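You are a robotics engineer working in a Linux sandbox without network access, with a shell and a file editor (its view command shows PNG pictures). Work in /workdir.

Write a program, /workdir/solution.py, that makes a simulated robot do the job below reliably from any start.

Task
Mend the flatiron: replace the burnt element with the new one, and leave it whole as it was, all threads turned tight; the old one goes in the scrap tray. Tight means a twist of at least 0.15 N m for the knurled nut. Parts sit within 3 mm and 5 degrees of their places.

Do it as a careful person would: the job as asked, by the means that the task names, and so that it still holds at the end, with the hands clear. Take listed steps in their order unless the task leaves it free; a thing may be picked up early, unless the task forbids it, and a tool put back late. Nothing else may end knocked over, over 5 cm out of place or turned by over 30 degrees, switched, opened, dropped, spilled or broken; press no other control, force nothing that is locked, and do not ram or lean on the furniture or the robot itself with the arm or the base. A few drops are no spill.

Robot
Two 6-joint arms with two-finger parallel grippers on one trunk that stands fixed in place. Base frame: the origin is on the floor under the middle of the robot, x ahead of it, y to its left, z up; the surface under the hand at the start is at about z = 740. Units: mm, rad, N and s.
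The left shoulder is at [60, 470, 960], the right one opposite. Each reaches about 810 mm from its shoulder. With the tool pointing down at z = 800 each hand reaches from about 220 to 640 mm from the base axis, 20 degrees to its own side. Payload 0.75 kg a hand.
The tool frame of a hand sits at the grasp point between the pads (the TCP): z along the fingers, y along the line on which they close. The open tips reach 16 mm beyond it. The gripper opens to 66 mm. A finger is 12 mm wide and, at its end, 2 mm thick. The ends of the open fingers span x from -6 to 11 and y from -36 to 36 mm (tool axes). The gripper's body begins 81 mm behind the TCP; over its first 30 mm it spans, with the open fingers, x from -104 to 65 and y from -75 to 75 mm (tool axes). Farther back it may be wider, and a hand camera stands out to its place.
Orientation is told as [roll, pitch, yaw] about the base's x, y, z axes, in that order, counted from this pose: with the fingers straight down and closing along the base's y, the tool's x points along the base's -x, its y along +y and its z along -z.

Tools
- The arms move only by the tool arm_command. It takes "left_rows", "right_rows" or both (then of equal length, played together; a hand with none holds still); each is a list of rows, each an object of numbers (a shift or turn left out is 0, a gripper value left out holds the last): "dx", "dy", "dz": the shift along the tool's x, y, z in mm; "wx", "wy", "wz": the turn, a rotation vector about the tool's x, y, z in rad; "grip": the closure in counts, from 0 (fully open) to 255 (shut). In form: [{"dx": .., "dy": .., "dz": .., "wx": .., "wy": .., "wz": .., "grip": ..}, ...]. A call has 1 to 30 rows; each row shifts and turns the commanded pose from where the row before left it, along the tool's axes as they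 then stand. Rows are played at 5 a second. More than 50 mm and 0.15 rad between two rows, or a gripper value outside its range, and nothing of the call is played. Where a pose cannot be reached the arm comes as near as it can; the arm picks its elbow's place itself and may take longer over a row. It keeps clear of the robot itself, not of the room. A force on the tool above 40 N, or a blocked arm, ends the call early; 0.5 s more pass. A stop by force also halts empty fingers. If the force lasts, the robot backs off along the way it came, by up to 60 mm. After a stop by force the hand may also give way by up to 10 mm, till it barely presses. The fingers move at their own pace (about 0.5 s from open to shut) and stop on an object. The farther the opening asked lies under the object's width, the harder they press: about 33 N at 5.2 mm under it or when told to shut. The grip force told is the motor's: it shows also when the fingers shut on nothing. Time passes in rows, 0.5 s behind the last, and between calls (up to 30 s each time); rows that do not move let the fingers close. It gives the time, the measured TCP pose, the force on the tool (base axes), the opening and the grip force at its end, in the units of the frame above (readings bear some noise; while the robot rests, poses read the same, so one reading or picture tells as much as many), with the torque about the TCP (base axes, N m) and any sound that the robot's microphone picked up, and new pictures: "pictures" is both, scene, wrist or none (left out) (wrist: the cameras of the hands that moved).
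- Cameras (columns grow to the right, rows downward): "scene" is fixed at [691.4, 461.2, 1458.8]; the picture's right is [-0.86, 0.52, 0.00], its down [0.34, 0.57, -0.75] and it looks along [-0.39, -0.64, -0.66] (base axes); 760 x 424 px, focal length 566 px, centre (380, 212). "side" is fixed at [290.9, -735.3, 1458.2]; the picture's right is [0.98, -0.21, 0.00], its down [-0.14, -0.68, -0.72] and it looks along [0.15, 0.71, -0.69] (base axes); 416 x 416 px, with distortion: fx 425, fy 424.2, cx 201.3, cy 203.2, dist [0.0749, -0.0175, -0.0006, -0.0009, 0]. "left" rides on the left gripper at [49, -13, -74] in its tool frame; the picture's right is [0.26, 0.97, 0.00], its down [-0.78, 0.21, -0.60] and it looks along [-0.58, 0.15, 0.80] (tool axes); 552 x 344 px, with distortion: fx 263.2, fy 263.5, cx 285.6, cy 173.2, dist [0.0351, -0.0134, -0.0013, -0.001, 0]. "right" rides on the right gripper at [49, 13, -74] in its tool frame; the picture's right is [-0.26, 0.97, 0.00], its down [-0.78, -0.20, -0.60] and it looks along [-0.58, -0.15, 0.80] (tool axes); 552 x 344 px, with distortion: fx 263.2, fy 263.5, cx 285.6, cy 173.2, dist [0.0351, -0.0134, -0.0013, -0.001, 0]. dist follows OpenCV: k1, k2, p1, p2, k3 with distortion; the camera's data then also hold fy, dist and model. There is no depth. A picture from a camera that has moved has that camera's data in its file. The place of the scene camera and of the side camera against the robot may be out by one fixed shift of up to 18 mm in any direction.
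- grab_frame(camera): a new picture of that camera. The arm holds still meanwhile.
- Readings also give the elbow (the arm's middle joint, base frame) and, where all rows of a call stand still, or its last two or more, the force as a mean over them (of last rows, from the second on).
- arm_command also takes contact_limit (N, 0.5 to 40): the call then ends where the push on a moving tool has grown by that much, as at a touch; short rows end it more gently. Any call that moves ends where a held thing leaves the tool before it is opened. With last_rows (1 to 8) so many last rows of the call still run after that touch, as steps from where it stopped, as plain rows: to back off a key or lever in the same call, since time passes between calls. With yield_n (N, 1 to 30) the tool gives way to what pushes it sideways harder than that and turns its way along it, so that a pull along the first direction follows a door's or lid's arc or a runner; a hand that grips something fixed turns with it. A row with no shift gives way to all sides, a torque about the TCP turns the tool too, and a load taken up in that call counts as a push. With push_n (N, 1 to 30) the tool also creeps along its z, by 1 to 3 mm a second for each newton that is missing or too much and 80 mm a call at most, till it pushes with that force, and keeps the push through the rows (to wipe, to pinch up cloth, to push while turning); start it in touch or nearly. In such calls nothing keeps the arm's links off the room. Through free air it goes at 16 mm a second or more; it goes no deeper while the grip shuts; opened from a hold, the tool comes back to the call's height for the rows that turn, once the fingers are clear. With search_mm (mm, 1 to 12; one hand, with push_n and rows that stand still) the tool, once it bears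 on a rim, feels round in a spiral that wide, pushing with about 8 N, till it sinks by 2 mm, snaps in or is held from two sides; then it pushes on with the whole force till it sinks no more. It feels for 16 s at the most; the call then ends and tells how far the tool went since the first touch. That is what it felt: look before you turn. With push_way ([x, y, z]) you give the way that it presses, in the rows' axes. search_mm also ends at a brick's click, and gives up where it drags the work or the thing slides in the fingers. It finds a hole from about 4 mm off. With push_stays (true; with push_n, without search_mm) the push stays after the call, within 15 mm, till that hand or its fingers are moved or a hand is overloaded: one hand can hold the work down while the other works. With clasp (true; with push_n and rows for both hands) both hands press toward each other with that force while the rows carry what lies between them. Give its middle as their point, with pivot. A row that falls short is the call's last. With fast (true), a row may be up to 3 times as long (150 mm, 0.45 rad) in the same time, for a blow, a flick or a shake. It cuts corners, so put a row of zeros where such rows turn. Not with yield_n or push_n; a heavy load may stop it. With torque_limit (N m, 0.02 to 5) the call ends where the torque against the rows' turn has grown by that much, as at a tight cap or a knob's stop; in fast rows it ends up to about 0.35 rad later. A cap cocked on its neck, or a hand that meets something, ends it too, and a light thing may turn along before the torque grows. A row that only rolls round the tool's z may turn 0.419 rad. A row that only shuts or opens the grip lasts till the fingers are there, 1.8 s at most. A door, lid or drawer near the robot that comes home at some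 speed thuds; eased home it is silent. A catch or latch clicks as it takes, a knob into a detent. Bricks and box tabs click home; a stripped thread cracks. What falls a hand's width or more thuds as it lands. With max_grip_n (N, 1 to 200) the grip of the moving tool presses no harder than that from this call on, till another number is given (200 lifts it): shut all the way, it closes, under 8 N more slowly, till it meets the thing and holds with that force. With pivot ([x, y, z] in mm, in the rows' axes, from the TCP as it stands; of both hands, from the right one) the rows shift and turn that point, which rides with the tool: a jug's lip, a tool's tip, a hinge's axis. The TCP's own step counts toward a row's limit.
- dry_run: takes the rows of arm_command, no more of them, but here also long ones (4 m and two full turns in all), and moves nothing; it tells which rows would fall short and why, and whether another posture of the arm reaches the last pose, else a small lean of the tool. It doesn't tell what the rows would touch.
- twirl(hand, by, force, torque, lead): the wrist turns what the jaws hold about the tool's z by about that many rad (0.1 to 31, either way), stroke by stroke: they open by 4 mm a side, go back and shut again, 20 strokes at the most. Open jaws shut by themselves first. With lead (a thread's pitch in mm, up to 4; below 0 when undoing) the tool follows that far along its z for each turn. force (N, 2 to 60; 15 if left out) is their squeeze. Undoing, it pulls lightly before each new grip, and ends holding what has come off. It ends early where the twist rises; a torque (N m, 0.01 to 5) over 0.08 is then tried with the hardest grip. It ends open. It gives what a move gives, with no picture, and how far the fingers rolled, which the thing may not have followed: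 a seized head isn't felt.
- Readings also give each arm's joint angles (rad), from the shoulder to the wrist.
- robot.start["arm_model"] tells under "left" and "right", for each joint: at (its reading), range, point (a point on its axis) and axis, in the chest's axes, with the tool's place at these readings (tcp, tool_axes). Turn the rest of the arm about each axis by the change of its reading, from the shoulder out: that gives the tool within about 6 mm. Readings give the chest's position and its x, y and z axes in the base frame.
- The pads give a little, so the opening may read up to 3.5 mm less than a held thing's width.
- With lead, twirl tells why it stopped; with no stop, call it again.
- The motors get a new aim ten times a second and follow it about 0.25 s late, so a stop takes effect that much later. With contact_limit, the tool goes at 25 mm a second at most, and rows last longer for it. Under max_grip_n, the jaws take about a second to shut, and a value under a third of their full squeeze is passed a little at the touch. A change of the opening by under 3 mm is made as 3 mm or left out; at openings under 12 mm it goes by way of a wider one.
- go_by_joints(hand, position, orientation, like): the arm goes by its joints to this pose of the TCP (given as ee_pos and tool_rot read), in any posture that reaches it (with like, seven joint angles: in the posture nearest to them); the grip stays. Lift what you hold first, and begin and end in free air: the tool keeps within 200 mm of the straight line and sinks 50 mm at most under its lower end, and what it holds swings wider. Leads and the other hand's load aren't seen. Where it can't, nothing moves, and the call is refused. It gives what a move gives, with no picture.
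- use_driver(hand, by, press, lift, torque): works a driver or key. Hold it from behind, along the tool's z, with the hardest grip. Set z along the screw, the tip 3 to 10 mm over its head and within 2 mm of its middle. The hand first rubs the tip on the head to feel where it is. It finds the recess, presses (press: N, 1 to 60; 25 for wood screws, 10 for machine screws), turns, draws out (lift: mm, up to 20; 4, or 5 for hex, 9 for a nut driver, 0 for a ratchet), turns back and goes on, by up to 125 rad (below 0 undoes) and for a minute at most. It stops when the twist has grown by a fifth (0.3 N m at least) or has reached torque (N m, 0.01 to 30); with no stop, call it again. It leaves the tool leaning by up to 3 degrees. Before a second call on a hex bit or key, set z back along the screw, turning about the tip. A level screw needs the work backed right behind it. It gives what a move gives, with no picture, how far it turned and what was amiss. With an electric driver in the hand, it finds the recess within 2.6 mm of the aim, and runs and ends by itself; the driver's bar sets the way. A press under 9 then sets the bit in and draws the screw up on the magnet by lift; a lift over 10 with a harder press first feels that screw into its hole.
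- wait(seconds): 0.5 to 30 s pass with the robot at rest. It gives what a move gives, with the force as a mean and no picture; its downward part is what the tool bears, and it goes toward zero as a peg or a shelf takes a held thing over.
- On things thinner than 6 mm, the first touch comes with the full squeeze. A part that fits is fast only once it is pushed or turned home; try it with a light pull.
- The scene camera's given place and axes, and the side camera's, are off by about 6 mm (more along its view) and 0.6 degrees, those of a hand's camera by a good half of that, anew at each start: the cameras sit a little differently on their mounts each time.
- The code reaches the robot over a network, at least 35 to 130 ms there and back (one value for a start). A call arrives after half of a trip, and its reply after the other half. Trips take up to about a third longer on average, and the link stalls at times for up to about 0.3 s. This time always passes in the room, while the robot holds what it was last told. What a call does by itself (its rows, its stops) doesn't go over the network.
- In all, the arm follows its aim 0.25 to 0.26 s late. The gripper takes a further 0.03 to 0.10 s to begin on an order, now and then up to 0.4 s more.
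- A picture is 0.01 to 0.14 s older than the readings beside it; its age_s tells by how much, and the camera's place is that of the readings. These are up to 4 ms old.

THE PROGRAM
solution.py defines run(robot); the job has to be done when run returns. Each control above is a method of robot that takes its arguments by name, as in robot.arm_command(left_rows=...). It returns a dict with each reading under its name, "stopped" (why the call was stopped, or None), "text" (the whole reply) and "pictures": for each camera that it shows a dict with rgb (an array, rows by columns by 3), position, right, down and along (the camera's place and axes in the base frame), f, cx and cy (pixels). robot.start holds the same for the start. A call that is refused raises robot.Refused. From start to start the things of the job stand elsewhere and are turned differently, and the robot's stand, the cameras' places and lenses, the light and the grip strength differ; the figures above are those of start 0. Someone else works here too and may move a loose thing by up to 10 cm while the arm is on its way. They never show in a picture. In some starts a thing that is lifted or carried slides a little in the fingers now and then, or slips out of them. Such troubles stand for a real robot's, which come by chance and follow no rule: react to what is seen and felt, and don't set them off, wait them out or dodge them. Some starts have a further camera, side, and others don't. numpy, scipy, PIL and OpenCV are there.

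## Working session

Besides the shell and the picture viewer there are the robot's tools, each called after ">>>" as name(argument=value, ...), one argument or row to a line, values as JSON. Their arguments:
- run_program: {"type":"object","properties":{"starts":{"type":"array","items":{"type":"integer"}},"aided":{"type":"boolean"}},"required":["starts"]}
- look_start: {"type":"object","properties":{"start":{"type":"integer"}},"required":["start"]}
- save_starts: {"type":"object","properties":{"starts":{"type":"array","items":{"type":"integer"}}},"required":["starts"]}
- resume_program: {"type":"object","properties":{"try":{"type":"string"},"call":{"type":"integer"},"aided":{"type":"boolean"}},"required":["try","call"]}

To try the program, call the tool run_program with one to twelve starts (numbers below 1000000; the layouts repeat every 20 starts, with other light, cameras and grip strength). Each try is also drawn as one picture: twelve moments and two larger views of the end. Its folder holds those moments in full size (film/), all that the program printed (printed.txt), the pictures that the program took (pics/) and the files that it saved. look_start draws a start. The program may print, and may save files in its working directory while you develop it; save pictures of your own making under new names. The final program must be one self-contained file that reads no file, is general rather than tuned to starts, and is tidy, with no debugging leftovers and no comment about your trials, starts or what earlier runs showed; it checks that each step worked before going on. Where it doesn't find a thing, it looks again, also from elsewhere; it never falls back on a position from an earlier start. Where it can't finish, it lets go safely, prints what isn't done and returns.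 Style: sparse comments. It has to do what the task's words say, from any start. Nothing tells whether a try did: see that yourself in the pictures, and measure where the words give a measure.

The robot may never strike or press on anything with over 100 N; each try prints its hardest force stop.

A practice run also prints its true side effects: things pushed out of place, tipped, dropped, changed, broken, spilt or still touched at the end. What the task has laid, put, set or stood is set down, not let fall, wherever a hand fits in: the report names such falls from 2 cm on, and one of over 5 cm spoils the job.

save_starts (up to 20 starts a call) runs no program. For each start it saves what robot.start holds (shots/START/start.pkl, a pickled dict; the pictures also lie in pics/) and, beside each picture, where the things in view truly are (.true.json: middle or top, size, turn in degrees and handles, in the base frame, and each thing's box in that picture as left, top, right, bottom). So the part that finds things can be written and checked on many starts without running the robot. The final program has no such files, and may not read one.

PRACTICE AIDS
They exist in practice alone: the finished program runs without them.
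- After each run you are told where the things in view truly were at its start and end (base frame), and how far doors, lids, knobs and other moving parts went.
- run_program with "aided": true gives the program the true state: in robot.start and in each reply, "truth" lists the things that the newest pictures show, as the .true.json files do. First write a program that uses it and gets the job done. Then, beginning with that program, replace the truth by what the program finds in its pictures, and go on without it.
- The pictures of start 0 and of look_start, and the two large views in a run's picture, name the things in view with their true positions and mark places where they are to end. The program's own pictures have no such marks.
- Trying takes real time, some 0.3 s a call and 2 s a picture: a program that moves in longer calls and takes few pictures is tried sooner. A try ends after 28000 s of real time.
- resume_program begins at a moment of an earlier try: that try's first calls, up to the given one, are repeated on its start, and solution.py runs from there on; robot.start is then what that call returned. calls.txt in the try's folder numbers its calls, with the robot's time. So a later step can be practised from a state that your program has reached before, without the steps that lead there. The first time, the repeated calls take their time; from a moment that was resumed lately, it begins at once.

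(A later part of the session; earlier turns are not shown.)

```bash
cd /workdir; python3 -c "
import json
for s in range(20):
    d=json.load(open(f'shots/{s}/pics/000_scene.true.json'))
    print('--',s)
    for t in d['things']:
        if t['name'] in('scrap',): continue
        print('   ',t['name'],t['centre'],t['size'],t['yaw'],t['foot_top_z'])
" | head -250; python3 -c "
import pickle
for s in range(20):
    d=pickle.load(open(f'shots/{s}/start.pkl','rb'))
    print(s,d['left_ee_pos'],d['right_ee_pos'],d['chest position'],d['scene']['position'],d['scene']['f'],d['left']['f'],d['left']['rgb'].shape, 'side' in d)
"
```

```text
-- 0
    new element [360.0, 106.0, 773.0] [207.0, 90.0, 22.0] -90.0 [762.0, 784.0]
    iron cover [360.0, -138.0, 804.0] [230.0, 106.0, 83.0] -90.0 [762.0, 846.0]
    knurled nut [360.0, -202.0, 802.0] [22.0, 22.0, 16.0] -90.0 [794.0, 810.0]
    knurled nut [360.0, -47.0, 802.0] [22.0, 22.0, 16.0] -90.0 [794.0, 810.0]
    scrap tray [420.0, -343.0, 763.0] [125.0, 250.0, 22.0] -90.0 [752.0, 774.0]
    sole plate [360.0, -139.0, 779.0] [233.0, 108.0, 55.0] -90.0 [752.0, 807.0]
    iron repair board [420.0, -100.0, 751.0] [620.0, 290.0, 22.0] -90.0 [740.0, 762.0]
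    flatiron leaflet [731.0, -217.0, 873.0] [420.0, 193.0, 265.0] -89.0 [740.0, 1005.0]
    thread cop [390.0, 275.0, 775.0] [44.0, 44.0, 70.0] -90.0 [740.0, 810.0]
    binding tape roll [308.0, 275.0, 750.0] [50.0, 50.0, 20.0] -90.0 [740.0, 760.0]
-- 1
    new element [360.0, 206.0, 773.0] [207.0, 90.0, 22.0] -90.0 [762.0, 784.0]
    iron cover [360.0, -38.0, 804.0] [230.0, 106.0, 83.0] -90.0 [762.0, 846.0]
    knurled nut [360.0, -102.0, 802.0] [22.0, 22.0, 16.0] -90.0 [794.0, 810.0]
    knurled nut [360.0, 53.0, 802.0] [22.0, 22.0, 16.0] -90.0 [794.0, 810.0]
    sole plate [360.0, -39.0, 779.0] [233.0, 108.0, 55.0] -90.0 [752.0, 807.0]
    iron repair board [420.0, 0.0, 751.0] [620.0, 290.0, 22.0] -90.0 [740.0, 762.0]
    scrap tray [420.0, -243.0, 763.0] [125.0, 250.0, 22.0] -90.0 [752.0, 774.0]
    thread cop [390.0, 375.0, 775.0] [44.0, 44.0, 70.0] -90.0 [740.0, 810.0]
    binding tape roll [308.0, 375.0, 750.0] [50.0, 50.0, 20.0] -90.0 [740.0, 760.0]
    wedge pusher [472.0, 375.0, 791.0] [24.0, 24.0, 95.0] -90.0 [744.0, 839.0]
    coil drift [532.0, 375.0, 803.0] [18.0, 18.0, 118.0] -90.0 [744.0, 862.0]
-- 2
    new element [360.0, 206.0, 773.0] [207.0, 90.0, 22.0] -90.0 [762.0, 784.0]
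    iron cover [360.0, -38.0, 804.0] [230.0, 106.0, 83.0] -90.0 [762.0, 846.0]
    knurled nut [360.0, -102.0, 802.0] [22.0, 22.0, 16.0] -90.0 [794.0, 810.0]
    knurled nut [360.0, 53.0, 802.0] [22.0, 22.0, 16.0] -90.0 [794.0, 810.0]
    scrap tray [420.0, -243.0, 763.0] [125.0, 250.0, 22.0] -90.0 [752.0, 774.0]
    sole plate [360.0, -39.0, 779.0] [233.0, 108.0, 55.0] -90.0 [752.0, 807.0]
    iron repair board [420.0, 0.0, 751.0] [620.0, 290.0, 22.0] -90.0 [740.0, 762.0]
    thread cop [390.0, 375.0, 775.0] [44.0, 44.0, 70.0] -90.0 [740.0, 810.0]
    wedge pusher [472.0, 375.0, 791.0] [24.0, 24.0, 95.0] -90.0 [744.0, 839.0]
    binding tape roll [308.0, 375.0, 750.0] [50.0, 50.0, 20.0] -90.0 [740.0, 760.0]
    flatiron leaflet [698.0, -87.0, 873.0] [420.0, 193.0, 265.0] -88.0 [740.0, 1005.0]
    tool stand [502.0, 375.0, 754.0] [46.0, 110.0, 28.0] -90.0 [740.0, 768.0]
-- 3
    new element [360.0, 206.0, 773.0] [207.0, 90.0, 22.0] -90.0 [762.0, 784.0]
    iron cover [360.0, -38.0, 804.0] [230.0, 106.0, 83.0] -90.0 [762.0, 846.0]
    knurled nut [360.0, -102.0, 802.0] [22.0, 22.0, 16.0] -90.0 [794.0, 810.0]
    knurled nut [360.0, 53.0, 802.0] [22.0, 22.0, 16.0] -90.0 [794.0, 810.0]
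    scrap tray [420.0, -243.0, 763.0] [125.0, 250.0, 22.0] -90.0 [752.0, 774.0]
    sole plate [360.0, -39.0, 779.0] [233.0, 108.0, 55.0] -90.0 [752.0, 807.0]
    iron repair board [420.0, 0.0, 751.0] [620.0, 290.0, 22.0] -90.0 [740.0, 762.0]
    thread cop [390.0, 375.0, 775.0] [44.0, 44.0, 70.0] -90.0 [740.0, 810.0]
    wedge pusher [472.0, 375.0, 791.0] [24.0, 24.0, 95.0] -90.0 [744.0, 839.0]
    binding tape roll [308.0, 375.0, 750.0] [50.0, 50.0, 20.0] -90.0 [740.0, 760.0]
    coil drift [532.0, 375.0, 803.0] [18.0, 18.0, 118.0] -90.0 [744.0, 862.0]
    tool stand [502.0, 375.0, 754.0] [46.0, 110.0, 28.0] -90.0 [740.0, 768.0]
    flatiron leaflet [685.0, -21.0, 873.0] [420.0, 193.0, 265.0] -92.0 [740.0, 1005.0]
-- 4
    new element [360.0, 206.0, 773.0] [207.0, 90.0, 22.0] -90.0 [762.0, 784.0]
    iron cover [360.0, -38.0, 804.0] [230.0, 106.0, 83.0] -90.0 [762.0, 846.0]
    knurled nut [360.0, -102.0, 802.0] [22.0, 22.0, 16.0] -90.0 [794.0, 810.0]
    knurled nut [360.0, 53.0, 802.0] [22.0, 22.0, 16.0] -90.0 [794.0, 810.0]
    scrap tray [420.0, -243.0, 763.0] [125.0, 250.0, 22.0] -90.0 [752.0, 774.0]
    sole plate [360.0, -39.0, 779.0] [233.0, 108.0, 55.0] -90.0 [752.0, 807.0]
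    iron repair board [420.0, 0.0, 751.0] [620.0, 290.0, 22.0] -90.0 [740.0, 762.0]
    thread cop [390.0, 375.0, 775.0] [44.0, 44.0, 70.0] -90.0 [740.0, 810.0]
    binding tape roll [308.0, 375.0, 750.0] [50.0, 50.0, 20.0] -90.0 [740.0, 760.0]
    wedge pusher [472.0, 375.0, 791.0] [24.0, 24.0, 95.0] -90.0 [744.0, 839.0]
-- 5
    new element [460.0, 206.0, 773.0] [207.0, 90.0, 22.0] -90.0 [762.0, 784.0]
    iron cover [460.0, -38.0, 804.0] [230.0, 106.0, 83.0] -90.0 [762.0, 846.0]
    knurled nut [460.0, -102.0, 802.0] [22.0, 22.0, 16.0] -90.0 [794.0, 810.0]
    knurled nut [460.0, 53.0, 802.0] [22.0, 22.0, 16.0] -90.0 [794.0, 810.0]
    sole plate [460.0, -38.0, 779.0] [233.0, 108.0, 55.0] -90.0 [752.0, 807.0]
    iron repair board [520.0, 0.0, 751.0] [620.0, 290.0, 22.0] -90.0 [740.0, 762.0]
    scrap tray [520.0, -243.0, 763.0] [125.0, 250.0, 22.0] -90.0 [752.0, 774.0]
    binding tape roll [408.0, 375.0, 750.0] [50.0, 50.0, 20.0] -90.0 [740.0, 760.0]
    thread cop [490.0, 375.0, 775.0] [44.0, 44.0, 70.0] -90.0 [740.0, 810.0]
    wedge pusher [572.0, 375.0, 791.0] [24.0, 24.0, 95.0] -90.0 [744.0, 839.0]
    coil drift [632.0, 375.0, 803.0] [18.0, 18.0, 118.0] -90.0 [744.0, 862.0]
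-- 6
    new element [360.0, 206.0, 773.0] [207.0, 90.0, 22.0] -90.0 [762.0, 784.0]
    iron cover [360.0, -38.0, 804.0] [230.0, 106.0, 83.0] -90.0 [762.0, 846.0]
    knurled nut [360.0, -102.0, 802.0] [22.0, 22.0, 16.0] -90.0 [794.0, 810.0]
    knurled nut [360.0, 53.0, 802.0] [22.0, 22.0, 16.0] -90.0 [794.0, 810.0]
    sole plate [360.0, -39.0, 779.0] [233.0, 108.0, 55.0] -90.0 [752.0, 807.0]
    iron repair board [420.0, 0.0, 751.0] [620.0, 290.0, 22.0] -90.0 [740.0, 762.0]
    scrap tray [420.0, -243.0, 763.0] [125.0, 250.0, 22.0] -90.0 [752.0, 774.0]
    thread cop [390.0, 375.0, 775.0] [44.0, 44.0, 70.0] -90.0 [740.0, 810.0]
    wedge pusher [472.0, 375.0, 791.0] [24.0, 24.0, 95.0] -90.0 [744.0, 839.0]
    binding tape roll [308.0, 375.0, 750.0] [50.0, 50.0, 20.0] -90.0 [740.0, 760.0]
    coil drift [532.0, 375.0, 803.0] [18.0, 18.0, 118.0] -90.0 [744.0, 862.0]
    tool stand [502.0, 375.0, 754.0] [46.0, 110.0, 28.0] -90.0 [740.0, 768.0]
    flatiron leaflet [704.0, 3.0, 873.0] [420.0, 193.0, 265.0] -92.0 [740.0, 1005.0]
-- 7
    new element [360.0, 256.0, 773.0] [207.0, 90.0, 22.0] -90.0 [762.0, 784.0]
    iron cover [360.0, 12.0, 804.0] [230.0, 106.0, 83.0] -90.0 [762.0, 846.0]
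    knurled nut [360.0, -52.0, 802.0] [22.0, 22.0, 16.0] -90.0 [794.0, 810.0]
    knurled nut [360.0, 103.0, 802.0] [22.0, 22.0, 16.0] -90.0 [794.0, 810.0]
    sole plate [360.0, 11.0, 779.0] [233.0, 108.0, 55.0] -90.0 [752.0, 807.0]
    iron repair board [420.0, 50.0, 751.0] [620.0, 290.0, 22.0] -90.0 [740.0, 762.0]
    wedge pusher [472.0, 425.0, 791.0] [24.0, 24.0, 95.0] -90.0 [744.0, 839.0]
    thread cop [390.0, 425.0, 775.0] [44.0, 44.0, 70.0] -90.0 [740.0, 810.0]
    coil drift [532.0, 425.0, 803.0] [18.0, 18.0, 118.0] -90.0 [744.0, 862.0]
    scrap tray [420.0, -193.0, 763.0] [125.0, 250.0, 22.0] -90.0 [752.0, 774.0]
    binding tape roll [308.0, 425.0, 750.0] [50.0, 50.0, 20.0] -90.0 [740.0, 760.0]
    tool stand [502.0, 425.0, 754.0] [46.0, 110.0, 28.0] -90.0 [740.0, 768.0]
    flatiron leaflet [713.0, 60.0, 873.0] [420.0, 193.0, 265.0] -90.0 [740.0, 1005.0]
-- 8
    new element [360.0, 206.0, 773.0] [207.0, 90.0, 22.0] -90.0 [762.0, 784.0]
    iron cover [360.0, -38.0, 804.0] [230.0, 106.0, 83.0] -90.0 [762.0, 846.0]
    knurled nut [360.0, -102.0, 802.0] [22.0, 22.0, 16.0] -90.0 [794.0, 810.0]
    knurled nut [360.0, 53.0, 802.0] [22.0, 22.0, 16.0] -90.0 [794.0, 810.0]
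    sole plate [360.0, -39.0, 779.0] [233.0, 108.0, 55.0] -90.0 [752.0, 807.0]
    scrap tray [420.0, -243.0, 763.0] [125.0, 250.0, 22.0] -90.0 [752.0, 774.0]
    iron repair board [420.0, 0.0, 751.0] [620.0, 290.0, 22.0] -90.0 [740.0, 762.0]
    thread cop [390.0, 375.0, 775.0] [44.0, 44.0, 70.0] -90.0 [740.0, 810.0]
    wedge pusher [472.0, 375.0, 791.0] [24.0, 24.0, 95.0] -90.0 [744.0, 839.0]
    binding tape roll [308.0, 375.0, 750.0] [50.0, 50.0, 20.0] -90.0 [740.0, 760.0]
    coil drift [532.0, 375.0, 803.0] [18.0, 18.0, 118.0] -90.0 [744.0, 862.0]
    tool stand [502.0, 375.0, 754.0] [46.0, 110.0, 28.0] -90.0 [740.0, 768.0]
-- 9
    new element [410.0, 206.0, 773.0] [207.0, 90.0, 22.0] -90.0 [762.0, 784.0]
    iron cover [410.0, -38.0, 804.0] [230.0, 106.0, 83.0] -90.0 [762.0, 846.0]
    knurled nut [410.0, -102.0, 802.0] [22.0, 22.0, 16.0] -90.0 [794.0, 810.0]
    knurled nut [410.0, 53.0, 802.0] [22.0, 22.0, 16.0] -90.0 [794.0, 810.0]
    sole plate [410.0, -38.0, 779.0] [233.0, 108.0, 55.0] -90.0 [752.0, 807.0]
    iron repair board [470.0, 0.0, 751.0] [620.0, 290.0, 22.0] -90.0 [740.0, 762.0]
    thread cop [440.0, 375.0, 775.0] [44.0, 44.0, 70.0] -90.0 [740.0, 810.0]
    binding tape roll [358.0, 375.0, 750.0] [50.0, 50.0, 20.0] -90.0 [740.0, 760.0]
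    wedge pusher [522.0, 375.0, 791.0] [24.0, 24.0, 95.0] -90.0 [744.0, 839.0]
    scrap tray [470.0, -243.0, 763.0] [125.0, 250.0, 22.0] -90.0 [752.0, 774.0]
    coil drift [582.0, 375.0, 803.0] [18.0, 18.0, 118.0] -90.0 [744.0, 862.0]
    tool stand [552.0, 375.0, 754.0] [46.0, 110.0, 28.0] -90.0 [740.0, 768.0]
-- 10
    new element [360.0, 206.0, 773.0] [207.0, 90.0, 22.0] -90.0 [762.0, 784.0]
    iron cover [360.0, -38.0, 804.0] [230.0, 106.0, 83.0] -90.0 [762.0, 846.0]
    knurled nut [360.0, -102.0, 802.0] [22.0, 22.0, 16.0] -90.0 [794.0, 810.0]
    knurled nut [360.0, 53.0, 802.0] [22.0, 22.0, 16.0] -90.0 [794.0, 810.0]
    sole plate [360.0, -38.0, 779.0] [233.0, 108.0, 55.0] -90.0 [752.0, 807.0]
    iron repair board [420.0, 0.0, 751.0] [620.0, 290.0, 22.0] -90.0 [740.0, 762.0]
    scrap tray [420.0, -243.0, 763.0] [125.0, 250.0, 22.0] -90.0 [752.0, 774.0]
    thread cop [390.0, 375.0, 775.0] [44.0, 44.0, 70.0] -90.0 [740.0, 810.0]
    wedge pusher [472.0, 375.0, 791.0] [24.0, 24.0, 95.0] -90.0 [744.0, 839.0]
    binding tape roll [308.0, 375.0, 750.0] [50.0, 50.0, 20.0] -90.0 [740.0, 760.0]
    coil drift [532.0, 375.0, 803.0] [18.0, 18.0, 118.0] -90.0 [744.0, 862.0]
    tool stand [502.0, 375.0, 754.0] [46.0, 110.0, 28.0] -90.0 [740.0, 768.0]
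-- 11
    new element [360.0, 206.0, 773.0] [207.0, 90.0, 22.0] -90.0 [762.0, 784.0]
    iron cover [360.0, -38.0, 804.0] [230.0, 106.0, 83.0] -90.0 [762.0, 846.0]
    knurled nut [360.0, -102.0, 802.0] [22.0, 22.0, 16.0] -90.0 [794.0, 810.0]
    knurled nut [360.0, 53.0, 802.0] [22.0, 22.0, 16.0] -90.0 [794.0, 810.0]
    sole plate [360.0, -39.0, 779.0] [233.0, 108.0, 55.0] -90.0 [752.0, 807.0]
    iron repair board [420.0, 0.0, 751.0] [620.0, 290.0, 22.0] -90.0 [740.0, 762.0]
    scrap tray [420.0, -243.0, 763.0] [125.0, 250.0, 22.0] -90.0 [752.0, 774.0]
    thread cop [390.0, 375.0, 775.0] [44.0, 44.0, 70.0] -90.0 [740.0, 810.0]
    wedge pusher [472.0, 375.0, 791.0] [24.0, 24.0, 95.0] -90.0 [744.0, 839.0]
    binding tape roll [308.0, 375.0, 750.0] [50.0, 50.0, 20.0] -90.0 [740.0, 760.0]
    coil drift [532.0, 375.0, 803.0] [18.0, 18.0, 118.0] -90.0 [744.0, 862.0]
    tool stand [502.0, 375.0, 754.0] [46.0, 110.0, 28.0] -90.0 [740.0, 768.0]
    flatiron leaflet [708.0, 4.0, 873.0] [420.0, 193.0, 265.0] -83.0 [740.0, 1005.0]
-- 12
    new element [460.0, 106.0, 773.0] [207.0, 90.0, 22.0] -90.0 [762.0, 784.0]
    iron cover [460.0, -138.0, 804.0] [230.0, 106.0, 83.0] -90.0 [762.0, 846.0]
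    knurled nut [460.0, -202.0, 802.0] [22.0, 22.0, 16.0] -90.0 [794.0, 810.0]
    knurled nut [460.0, -47.0, 802.0] [22.0, 22.0, 16.0] -90.0 [794.0, 810.0]
    sole plate [460.0, -138.0, 779.0] [233.0, 108.0, 55.0] -90.0 [752.0, 807.0]
    binding tape roll [408.0, 275.0, 750.0] [50.0, 50.0, 20.0] -90.0 [740.0, 760.0]
    thread cop [490.0, 275.0, 775.0] [44.0, 44.0, 70.0] -90.0 [740.0, 810.0]
    iron repair board [520.0, -100.0, 751.0] [620.0, 290.0, 22.0] -90.0 [740.0, 762.0]
    scrap tray [520.0, -343.0, 763.0] [125.0, 250.0, 22.0] -90.0 [752.0, 774.0]
    wedge pusher [572.0, 275.0, 791.0] [24.0, 24.0, 95.0] -90.0 [744.0, 839.0]
-- 13
    new element [360.0, 206.0, 773.0] [207.0, 90.0, 22.0] -90.0 [762.0, 784.0]
    iron cover [360.0, -38.0, 804.0] [230.0, 106.0, 83.0] -90.0 [762.0, 846.0]
    knurled nut [360.0, -102.0, 802.0] [22.0, 22.0, 16.0] -90.0 [794.0, 810.0]
    knurled nut [360.0, 53.0, 802.0] [22.0, 22.0, 16.0] -90.0 [794.0, 810.0]
    sole plate [360.0, -39.0, 779.0] [233.0, 108.0, 55.0] -90.0 [752.0, 807.0]
    iron repair board [420.0, 0.0, 751.0] [620.0, 290.0, 22.0] -90.0 [740.0, 762.0]
    thread cop [390.0, 375.0, 775.0] [44.0, 44.0, 70.0] -90.0 [740.0, 810.0]
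    wedge pusher [472.0, 375.0, 791.0] [24.0, 24.0, 95.0] -90.0 [744.0, 839.0]
    binding tape roll [308.0, 375.0, 750.0] [50.0, 50.0, 20.0] -90.0 [740.0, 760.0]
    scrap tray [420.0, -243.0, 763.0] [125.0, 250.0, 22.0] -90.0 [752.0, 774.0]
    coil drift [532.0, 375.0, 803.0] [18.0, 18.0, 118.0] -90.0 [744.0, 862.0]
    tool stand [502.0, 375.0, 754.0] [46.0, 110.0, 28.0] -90.0 [740.0, 768.0]
    flatiron leaflet [725.0, -46.0, 873.0] [420.0, 193.0, 265.0] -93.0 [740.0, 1005.0]
-- 14
    new element [460.0, 106.0, 773.0] [207.0, 90.0, 22.0] -90.0 [762.0, 784.0]
    iron cover [460.0, -138.0, 804.0] [230.0, 106.0, 83.0] -90.0 [762.0, 846.0]
    knurled nut [460.0, -202.0, 802.0] [22.0, 22.0, 16.0] -90.0 [794.0, 810.0]
    knurled nut [460.0, -47.0, 802.0] [22.0, 22.0, 16.0] -90.0 [794.0, 810.0]
    sole plate [460.0, -138.0, 779.0] [233.0, 108.0, 55.0] -90.0 [752.0, 807.0]
    iron repair board [520.0, -100.0, 751.0] [620.0, 290.0, 22.0] -90.0 [740.0, 762.0]
    binding tape roll [408.0, 275.0, 750.0] [50.0, 50.0, 20.0] -90.0 [740.0, 760.0]
    thread cop [490.0, 275.0, 775.0] [44.0, 44.0, 70.0] -90.0 [740.0, 810.0]
    wedge pusher [572.0, 275.0, 791.0] [24.0, 24.0, 95.0] -90.0 [744.0, 839.0]
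    coil drift [632.0, 275.0, 803.0] [18.0, 18.0, 118.0] -90.0 [744.0, 862.0]
    tool stand [602.0, 275.0, 754.0] [46.0, 110.0, 28.0] -90.0 [740.0, 768.0]
    scrap tray [520.0, -343.0, 763.0] [125.0, 250.0, 22.0] -90.0 [752.0, 774.0]
-- 15
    new element [410.0, 156.0, 773.0] [207.0, 90.0, 22.0] -90.0 [762.0, 784.0]
    iron cover [410.0, -88.0, 804.0] [230.0, 106.0, 83.0] -90.0 [762.0, 846.0]
    knurled nut [410.0, -152.0, 802.0] [22.0, 22.0, 16.0] -90.0 [794.0, 810.0]
    knurled nut [410.0, 3.0, 802.0] [22.0, 22.0, 16.0] -90.0 [794.0, 810.0]
    sole plate [410.0, -89.0, 779.0] [233.0, 108.0, 55.0] -90.0 [752.0, 807.0]
    scrap tray [470.0, -293.0, 763.0] [125.0, 250.0, 22.0] -90.0 [752.0, 774.0]
    iron repair board [470.0, -50.0, 751.0] [620.0, 290.0, 22.0] -90.0 [740.0, 762.0]
    thread cop [440.0, 325.0, 775.0] [44.0, 44.0, 70.0] -90.0 [740.0, 810.0]
    binding tape roll [358.0, 325.0, 750.0] [50.0, 50.0, 20.0] -90.0 [740.0, 760.0]
    wedge pusher [522.0, 325.0, 791.0] [24.0, 24.0, 95.0] -90.0 [744.0, 839.0]
    coil drift [582.0, 325.0, 803.0] [18.0, 18.0, 118.0] -90.0 [744.0, 862.0]
    flatiron leaflet [750.0, -83.0, 873.0] [420.0, 193.0, 265.0] -88.0 [740.0, 1005.0]
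    tool stand [552.0, 325.0, 754.0] [46.0, 110.0, 28.0] -90.0 [740.0, 768.0]
-- 16
    new element [410.0, 156.0, 773.0] [207.0, 90.0, 22.0] -90.0 [762.0, 784.0]
    iron cover [410.0, -88.0, 804.0] [230.0, 106.0, 83.0] -90.0 [762.0, 846.0]
    knurled nut [410.0, -152.0, 802.0] [22.0, 22.0, 16.0] -90.0 [794.0, 810.0]
    knurled nut [410.0, 3.0, 802.0] [22.0, 22.0, 16.0] -90.0 [794.0, 810.0]
    sole plate [410.0, -89.0, 779.0] [233.0, 108.0, 55.0] -90.0 [752.0, 807.0]
    iron repair board [470.0, -50.0, 751.0] [620.0, 290.0, 22.0] -90.0 [740.0, 762.0]
    thread cop [440.0, 325.0, 775.0] [44.0, 44.0, 70.0] -90.0 [740.0, 810.0]
    binding tape roll [358.0, 325.0, 750.0] [50.0, 50.0, 20.0] -90.0 [740.0, 760.0]
    wedge pusher [522.0, 325.0, 791.0] [24.0, 24.0, 95.0] -90.0 [744.0, 839.0]
    coil drift [582.0, 325.0, 803.0] [18.0, 18.0, 118.0] -90.0 [744.0, 862.0]
    tool stand [552.0, 325.0, 754.0] [46.0, 110.0, 28.0] -90.0 [740.0, 768.0]
    scrap tray [470.0, -293.0, 763.0] [125.0, 250.0, 22.0] -90.0 [752.0, 774.0]
-- 17
    new element [360.0, 206.0, 773.0] [207.0, 90.0, 22.0] -90.0 [762.0, 784.0]
    iron cover [360.0, -38.0, 804.0] [230.0, 106.0, 83.0] -90.0 [762.0, 846.0]
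    knurled nut [360.0, -102.0, 802.0] [22.0, 22.0, 16.0] -90.0 [794.0, 810.0]
    knurled nut [360.0, 53.0, 802.0] [22.0, 22.0, 16.0] -90.0 [794.0, 810.0]
    sole plate [360.0, -39.0, 779.0] [233.0, 108.0, 55.0] -90.0 [752.0, 807.0]
    iron repair board [420.0, 0.0, 751.0] [620.0, 290.0, 22.0] -90.0 [740.0, 762.0]
    scrap tray [420.0, -243.0, 763.0] [125.0, 250.0, 22.0] -90.0 [752.0, 774.0]
    thread cop [390.0, 375.0, 775.0] [44.0, 44.0, 70.0] -90.0 [740.0, 810.0]
    wedge pusher [472.0, 375.0, 791.0] [24.0, 24.0, 95.0] -90.0 [744.0, 839.0]
    binding tape roll [308.0, 375.0, 750.0] [50.0, 50.0, 20.0] -90.0 [740.0, 760.0]
    coil drift [532.0, 375.0, 803.0] [18.0, 18.0, 118.0] -90.0 [744.0, 862.0]
    tool stand [502.0, 375.0, 754.0] [46.0, 110.0, 28.0] -90.0 [740.0, 768.0]
    flatiron leaflet [710.0, -5.0, 873.0] [420.0, 193.0, 265.0] -84.0 [740.0, 1005.0]
-- 18
    new element [360.0, 206.0, 773.0] [207.0, 90.0, 22.0] -90.0 [762.0, 784.0]
    iron cover [360.0, -38.0, 804.0] [230.0, 106.0, 83.0] -90.0 [762.0, 846.0]
    knurled nut [360.0, -102.0, 802.0] [22.0, 22.0, 16.0] -90.0 [794.0, 810.0]
    knurled nut [360.0, 53.0, 802.0] [22.0, 22.0, 16.0] -90.0 [794.0, 810.0]
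    sole plate [360.0, -39.0, 779.0] [233.0, 108.0, 55.0] -90.0 [752.0, 807.0]
    iron repair board [420.0, 0.0, 751.0] [620.0, 290.0, 22.0] -90.0 [740.0, 762.0]
    thread cop [390.0, 375.0, 775.0] [44.0, 44.0, 70.0] -90.0 [740.0, 810.0]
    wedge pusher [472.0, 375.0, 791.0] [24.0, 24.0, 95.0] -90.0 [744.0, 839.0]
    scrap tray [420.0, -243.0, 763.0] [125.0, 250.0, 22.0] -90.0 [752.0, 774.0]
    binding tape roll [308.0, 375.0, 750.0] [50.0, 50.0, 20.0] -90.0 [740.0, 760.0]
    coil drift [532.0, 375.0, 803.0] [18.0, 18.0, 118.0] -90.0 [744.0, 862.0]
    tool stand [502.0, 375.0, 754.0] [46.0, 110.0, 28.0] -90.0 [740.0, 768.0]
-- 19
    new element [410.0, 206.0, 773.0] [207.0, 90.0, 22.0] -90.0 [762.0, 784.0]
    iron cover [410.0, -38.0, 804.0] [230.0, 106.0, 83.0] -90.0 [762.0, 846.0]
    knurled nut [410.0, -102.0, 802.0] [22.0, 22.0, 16.0] -90.0 [794.0, 810.0]Traceback (most recent call last):
  File "<string>", line 5, in <module>
    print(s,d['left_ee_pos'],d['right_ee_pos'],d['chest position'],d['scene']['position'],d['scene']['f'],d['left']['f'],d['left']['rgb'].shape, 'side' in d)
                                                                   ~^^^^^^^^^
KeyError: 'scene'
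```

```bash
cd /workdir; mkdir -p tmp; python3 -c "
import cv2,numpy as np
for k in range(2):
    ims=[cv2.imread(f'shots/{s}/pics/000_scene.png') for s in range(k*10,k*10+10)]
    ims=[cv2.resize(i,(760,424)) for i in ims]+[np.zeros((424,760,3),np.uint8)]*2
    rows=[np.hstack(ims[i:i+3]) for i in range(0,12,3)]
    cv2.imwrite(f'tmp/scenes{k}.png',np.vstack(rows))
"; python3 -c "import cv2,scipy,numpy;print(cv2.__version__,scipy.__version__,numpy.__version__)"; python3 -c "import torch" ; python3 -c "import numba"; python3 -c "import matplotlib"; which gcc g++
```

```text
4.12.0 1.16.1 2.3.5Traceback (most recent call last):
  File "<string>", line 1, in <module>
    import torch
ModuleNotFoundError: No module named 'torch'
Traceback (most recent call last):
  File "<string>", line 1, in <module>
    import numba
ModuleNotFoundError: No module named 'numba'
Traceback (most recent call last):
  File "<string>", line 1, in <module>
    import matplotlib
ModuleNotFoundError: No module named 'matplotlib'
which: no gcc in (/usr/local/sbin:/usr/local/bin:/usr/sbin:/usr/bin:/sbin:/bin)
which: no g++ in (/usr/local/sbin:/usr/local/bin:/usr/sbin:/usr/bin:/sbin:/bin)
```

```bash
cd /workdir; python3 -c "
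import pickle
for s in range(20):
    d=pickle.load(open(f'shots/{s}/start.pkl','rb'))
    P=d['pictures']
    print(s,d['left_ee_pos'],d['right_ee_pos'],d['chest position'],P['scene']['position'],P['scene']['f'],P['scene']['rgb'].shape,P['left']['f'],P['left']['rgb'].shape, 'side' in P, d['left_tool_rot'])
print(d.keys())
"
```

```text
0 [287.4, 10.4, 1053.2] [440.9, -367.6, 1021.5] [-0.0, 0.1, 960.3] [ 691.4  461.2 1458.8] 566.0 (424, 760, 3) 263.2 (344, 552, 3) True [0.014, 0.009, -0.005]
1 [260.1, 125.8, 1079.1] [257.6, -129.4, 1103.0] [0.0, -0.1, 960.0] [  34.9 -884.8 1612.9] 582.5 (424, 760, 3) 263.2 (344, 552, 3) True [0.014, 0.01, -0.003]
2 [330.7, 123.5, 1046.6] [366.4, -199.0, 995.5] [0.2, -0.1, 960.0] [ 672.2  546.2 1466.7] 552.6 (424, 760, 3) 263.2 (344, 552, 3) True [0.014, 0.009, -0.002]
3 [320.7, 147.2, 1026.8] [365.2, -200.6, 1030.7] [-0.2, 0.1, 960.0] [  69.5 -431.  1578.6] 582.5 (424, 760, 3) 263.2 (344, 552, 3) True [0.012, 0.013, -0.004]
4 [261.0, 124.7, 1091.4] [306.6, -175.5, 1082.6] [-0.0, 0.0, 960.2] [ 212.2  592.6 1480.4] 469.8 (424, 760, 3) 263.2 (344, 552, 3) True [0.014, 0.009, -0.003]
5 [334.7, 109.8, 1026.0] [318.7, -151.3, 1057.7] [-0.0, -0.0, 959.9] [  80.6  613.3 1319.7] 582.5 (424, 760, 3) 263.2 (344, 552, 3) True [0.012, 0.012, -0.003]
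6 [334.5, 109.7, 1019.8] [326.7, -131.4, 1040.5] [-0.2, 0.1, 960.1] [  32.1 -372.1 1588. ] 582.5 (424, 760, 3) 263.2 (344, 552, 3) True [0.012, 0.01, -0.003]
7 [366.2, 199.4, 1040.2] [269.9, -101.4, 1074.2] [-0.1, -0.1, 960.0] [ 150.   742.9 1326.5] 511.5 (424, 760, 3) 263.2 (344, 552, 3) True [0.009, 0.012, -0.002]
8 [318.7, 152.7, 1050.3] [324.7, -137.4, 1046.0] [0.1, 0.1, 960.0] [ -20.5 -920.4 1539.1] 582.5 (424, 760, 3) 263.2 (344, 552, 3) True [0.014, 0.011, -0.004]
9 [331.6, 119.8, 995.0] [306.7, -175.1, 1093.4] [0.1, 0.1, 959.9] [ 652.9 -504.1 1530.4] 433.9 (424, 760, 3) 263.2 (344, 552, 3) True [0.014, 0.01, -0.002]
10 [319.9, 149.7, 1064.1] [303.1, -181.4, 1095.9] [-0.1, 0.1, 960.0] [ 277.7  716.8 1317.6] 498.0 (424, 760, 3) 263.2 (344, 552, 3) True [0.012, 0.011, -0.003]
11 [321.9, 144.1, 995.6] [323.1, -141.2, 1025.2] [0.1, 0.1, 960.0] [  -3.2  324.5 1586.8] 551.4 (424, 760, 3) 263.2 (344, 552, 3) True [0.014, 0.01, -0.004]
12 [283.3, 53.7, 1056.4] [314.7, -276.0, 1115.2] [-0.1, -0.0, 960.0] [  -4.9 -914.6 1630. ] 582.5 (424, 760, 3) 263.2 (344, 552, 3) True [0.016, 0.007, -0.004]
13 [340.8, 90.0, 995.0] [264.9, -115.3, 1074.7] [-0.1, 0.0, 959.9] [  53.2  652.2 1316.1] 582.5 (424, 760, 3) 263.2 (344, 552, 3) True [0.012, 0.01, -0.004]
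14 [351.2, 24.3, 994.0] [294.0, -196.9, 1108.0] [-0.0, 0.2, 960.1] [ 222.1 -629.5 1505.5] 582.5 (424, 760, 3) 263.2 (344, 552, 3) True [0.015, 0.01, -0.003]
15 [342.7, 83.4, 1042.6] [370.9, -189.8, 995.6] [0.1, -0.1, 960.0] [ 458.1   27.5 2103.1] 582.5 (424, 760, 3) 263.2 (344, 552, 3) True [0.014, 0.011, -0.005]
16 [336.7, 104.1, 995.3] [291.0, -201.1, 1115.3] [0.2, 0.1, 960.1] [-6.0000e-01 -8.9980e+02  1.6067e+03] 582.5 (424, 760, 3) 263.2 (344, 552, 3) True [0.014, 0.009, -0.004]
17 [338.4, 99.1, 995.2] [307.7, -173.9, 1075.4] [-0.0, 0.1, 960.0] [ 717.4  540.  1443.5] 553.2 (424, 760, 3) 263.2 (344, 552, 3) True [0.014, 0.007, -0.003]
18 [324.4, 139.7, 1021.5] [311.1, -166.7, 1077.0] [0.0, 0.0, 959.8] [ -95.5  910.7 1492. ] 582.5 (424, 760, 3) 263.2 (344, 552, 3) True [0.014, 0.009, -0.003]
19 [331.3, 121.6, 1023.7] [360.0, -210.7, 1040.3] [-0.1, -0.1, 960.0] [ 206.3  670.4 1385.8] 543.6 (424, 760, 3) 263.2 (344, 552, 3) True [0.012, 0.009, -0.002]
dict_keys(['stopped', 'text', 't', 'left_ee_pos', 'left_tool_rot', 'left_force', 'left_torque', 'left_gripper_width', 'left_grip_force', 'left_joint angles', 'left_elbow', 'right_ee_pos', 'right_tool_rot', 'right_force', 'right_torque', 'right_gripper_width', 'right_grip_force', 'right_joint angles', 'right_elbow', 'chest position', 'chest axes', 'pictures', 'arm_model'])
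```

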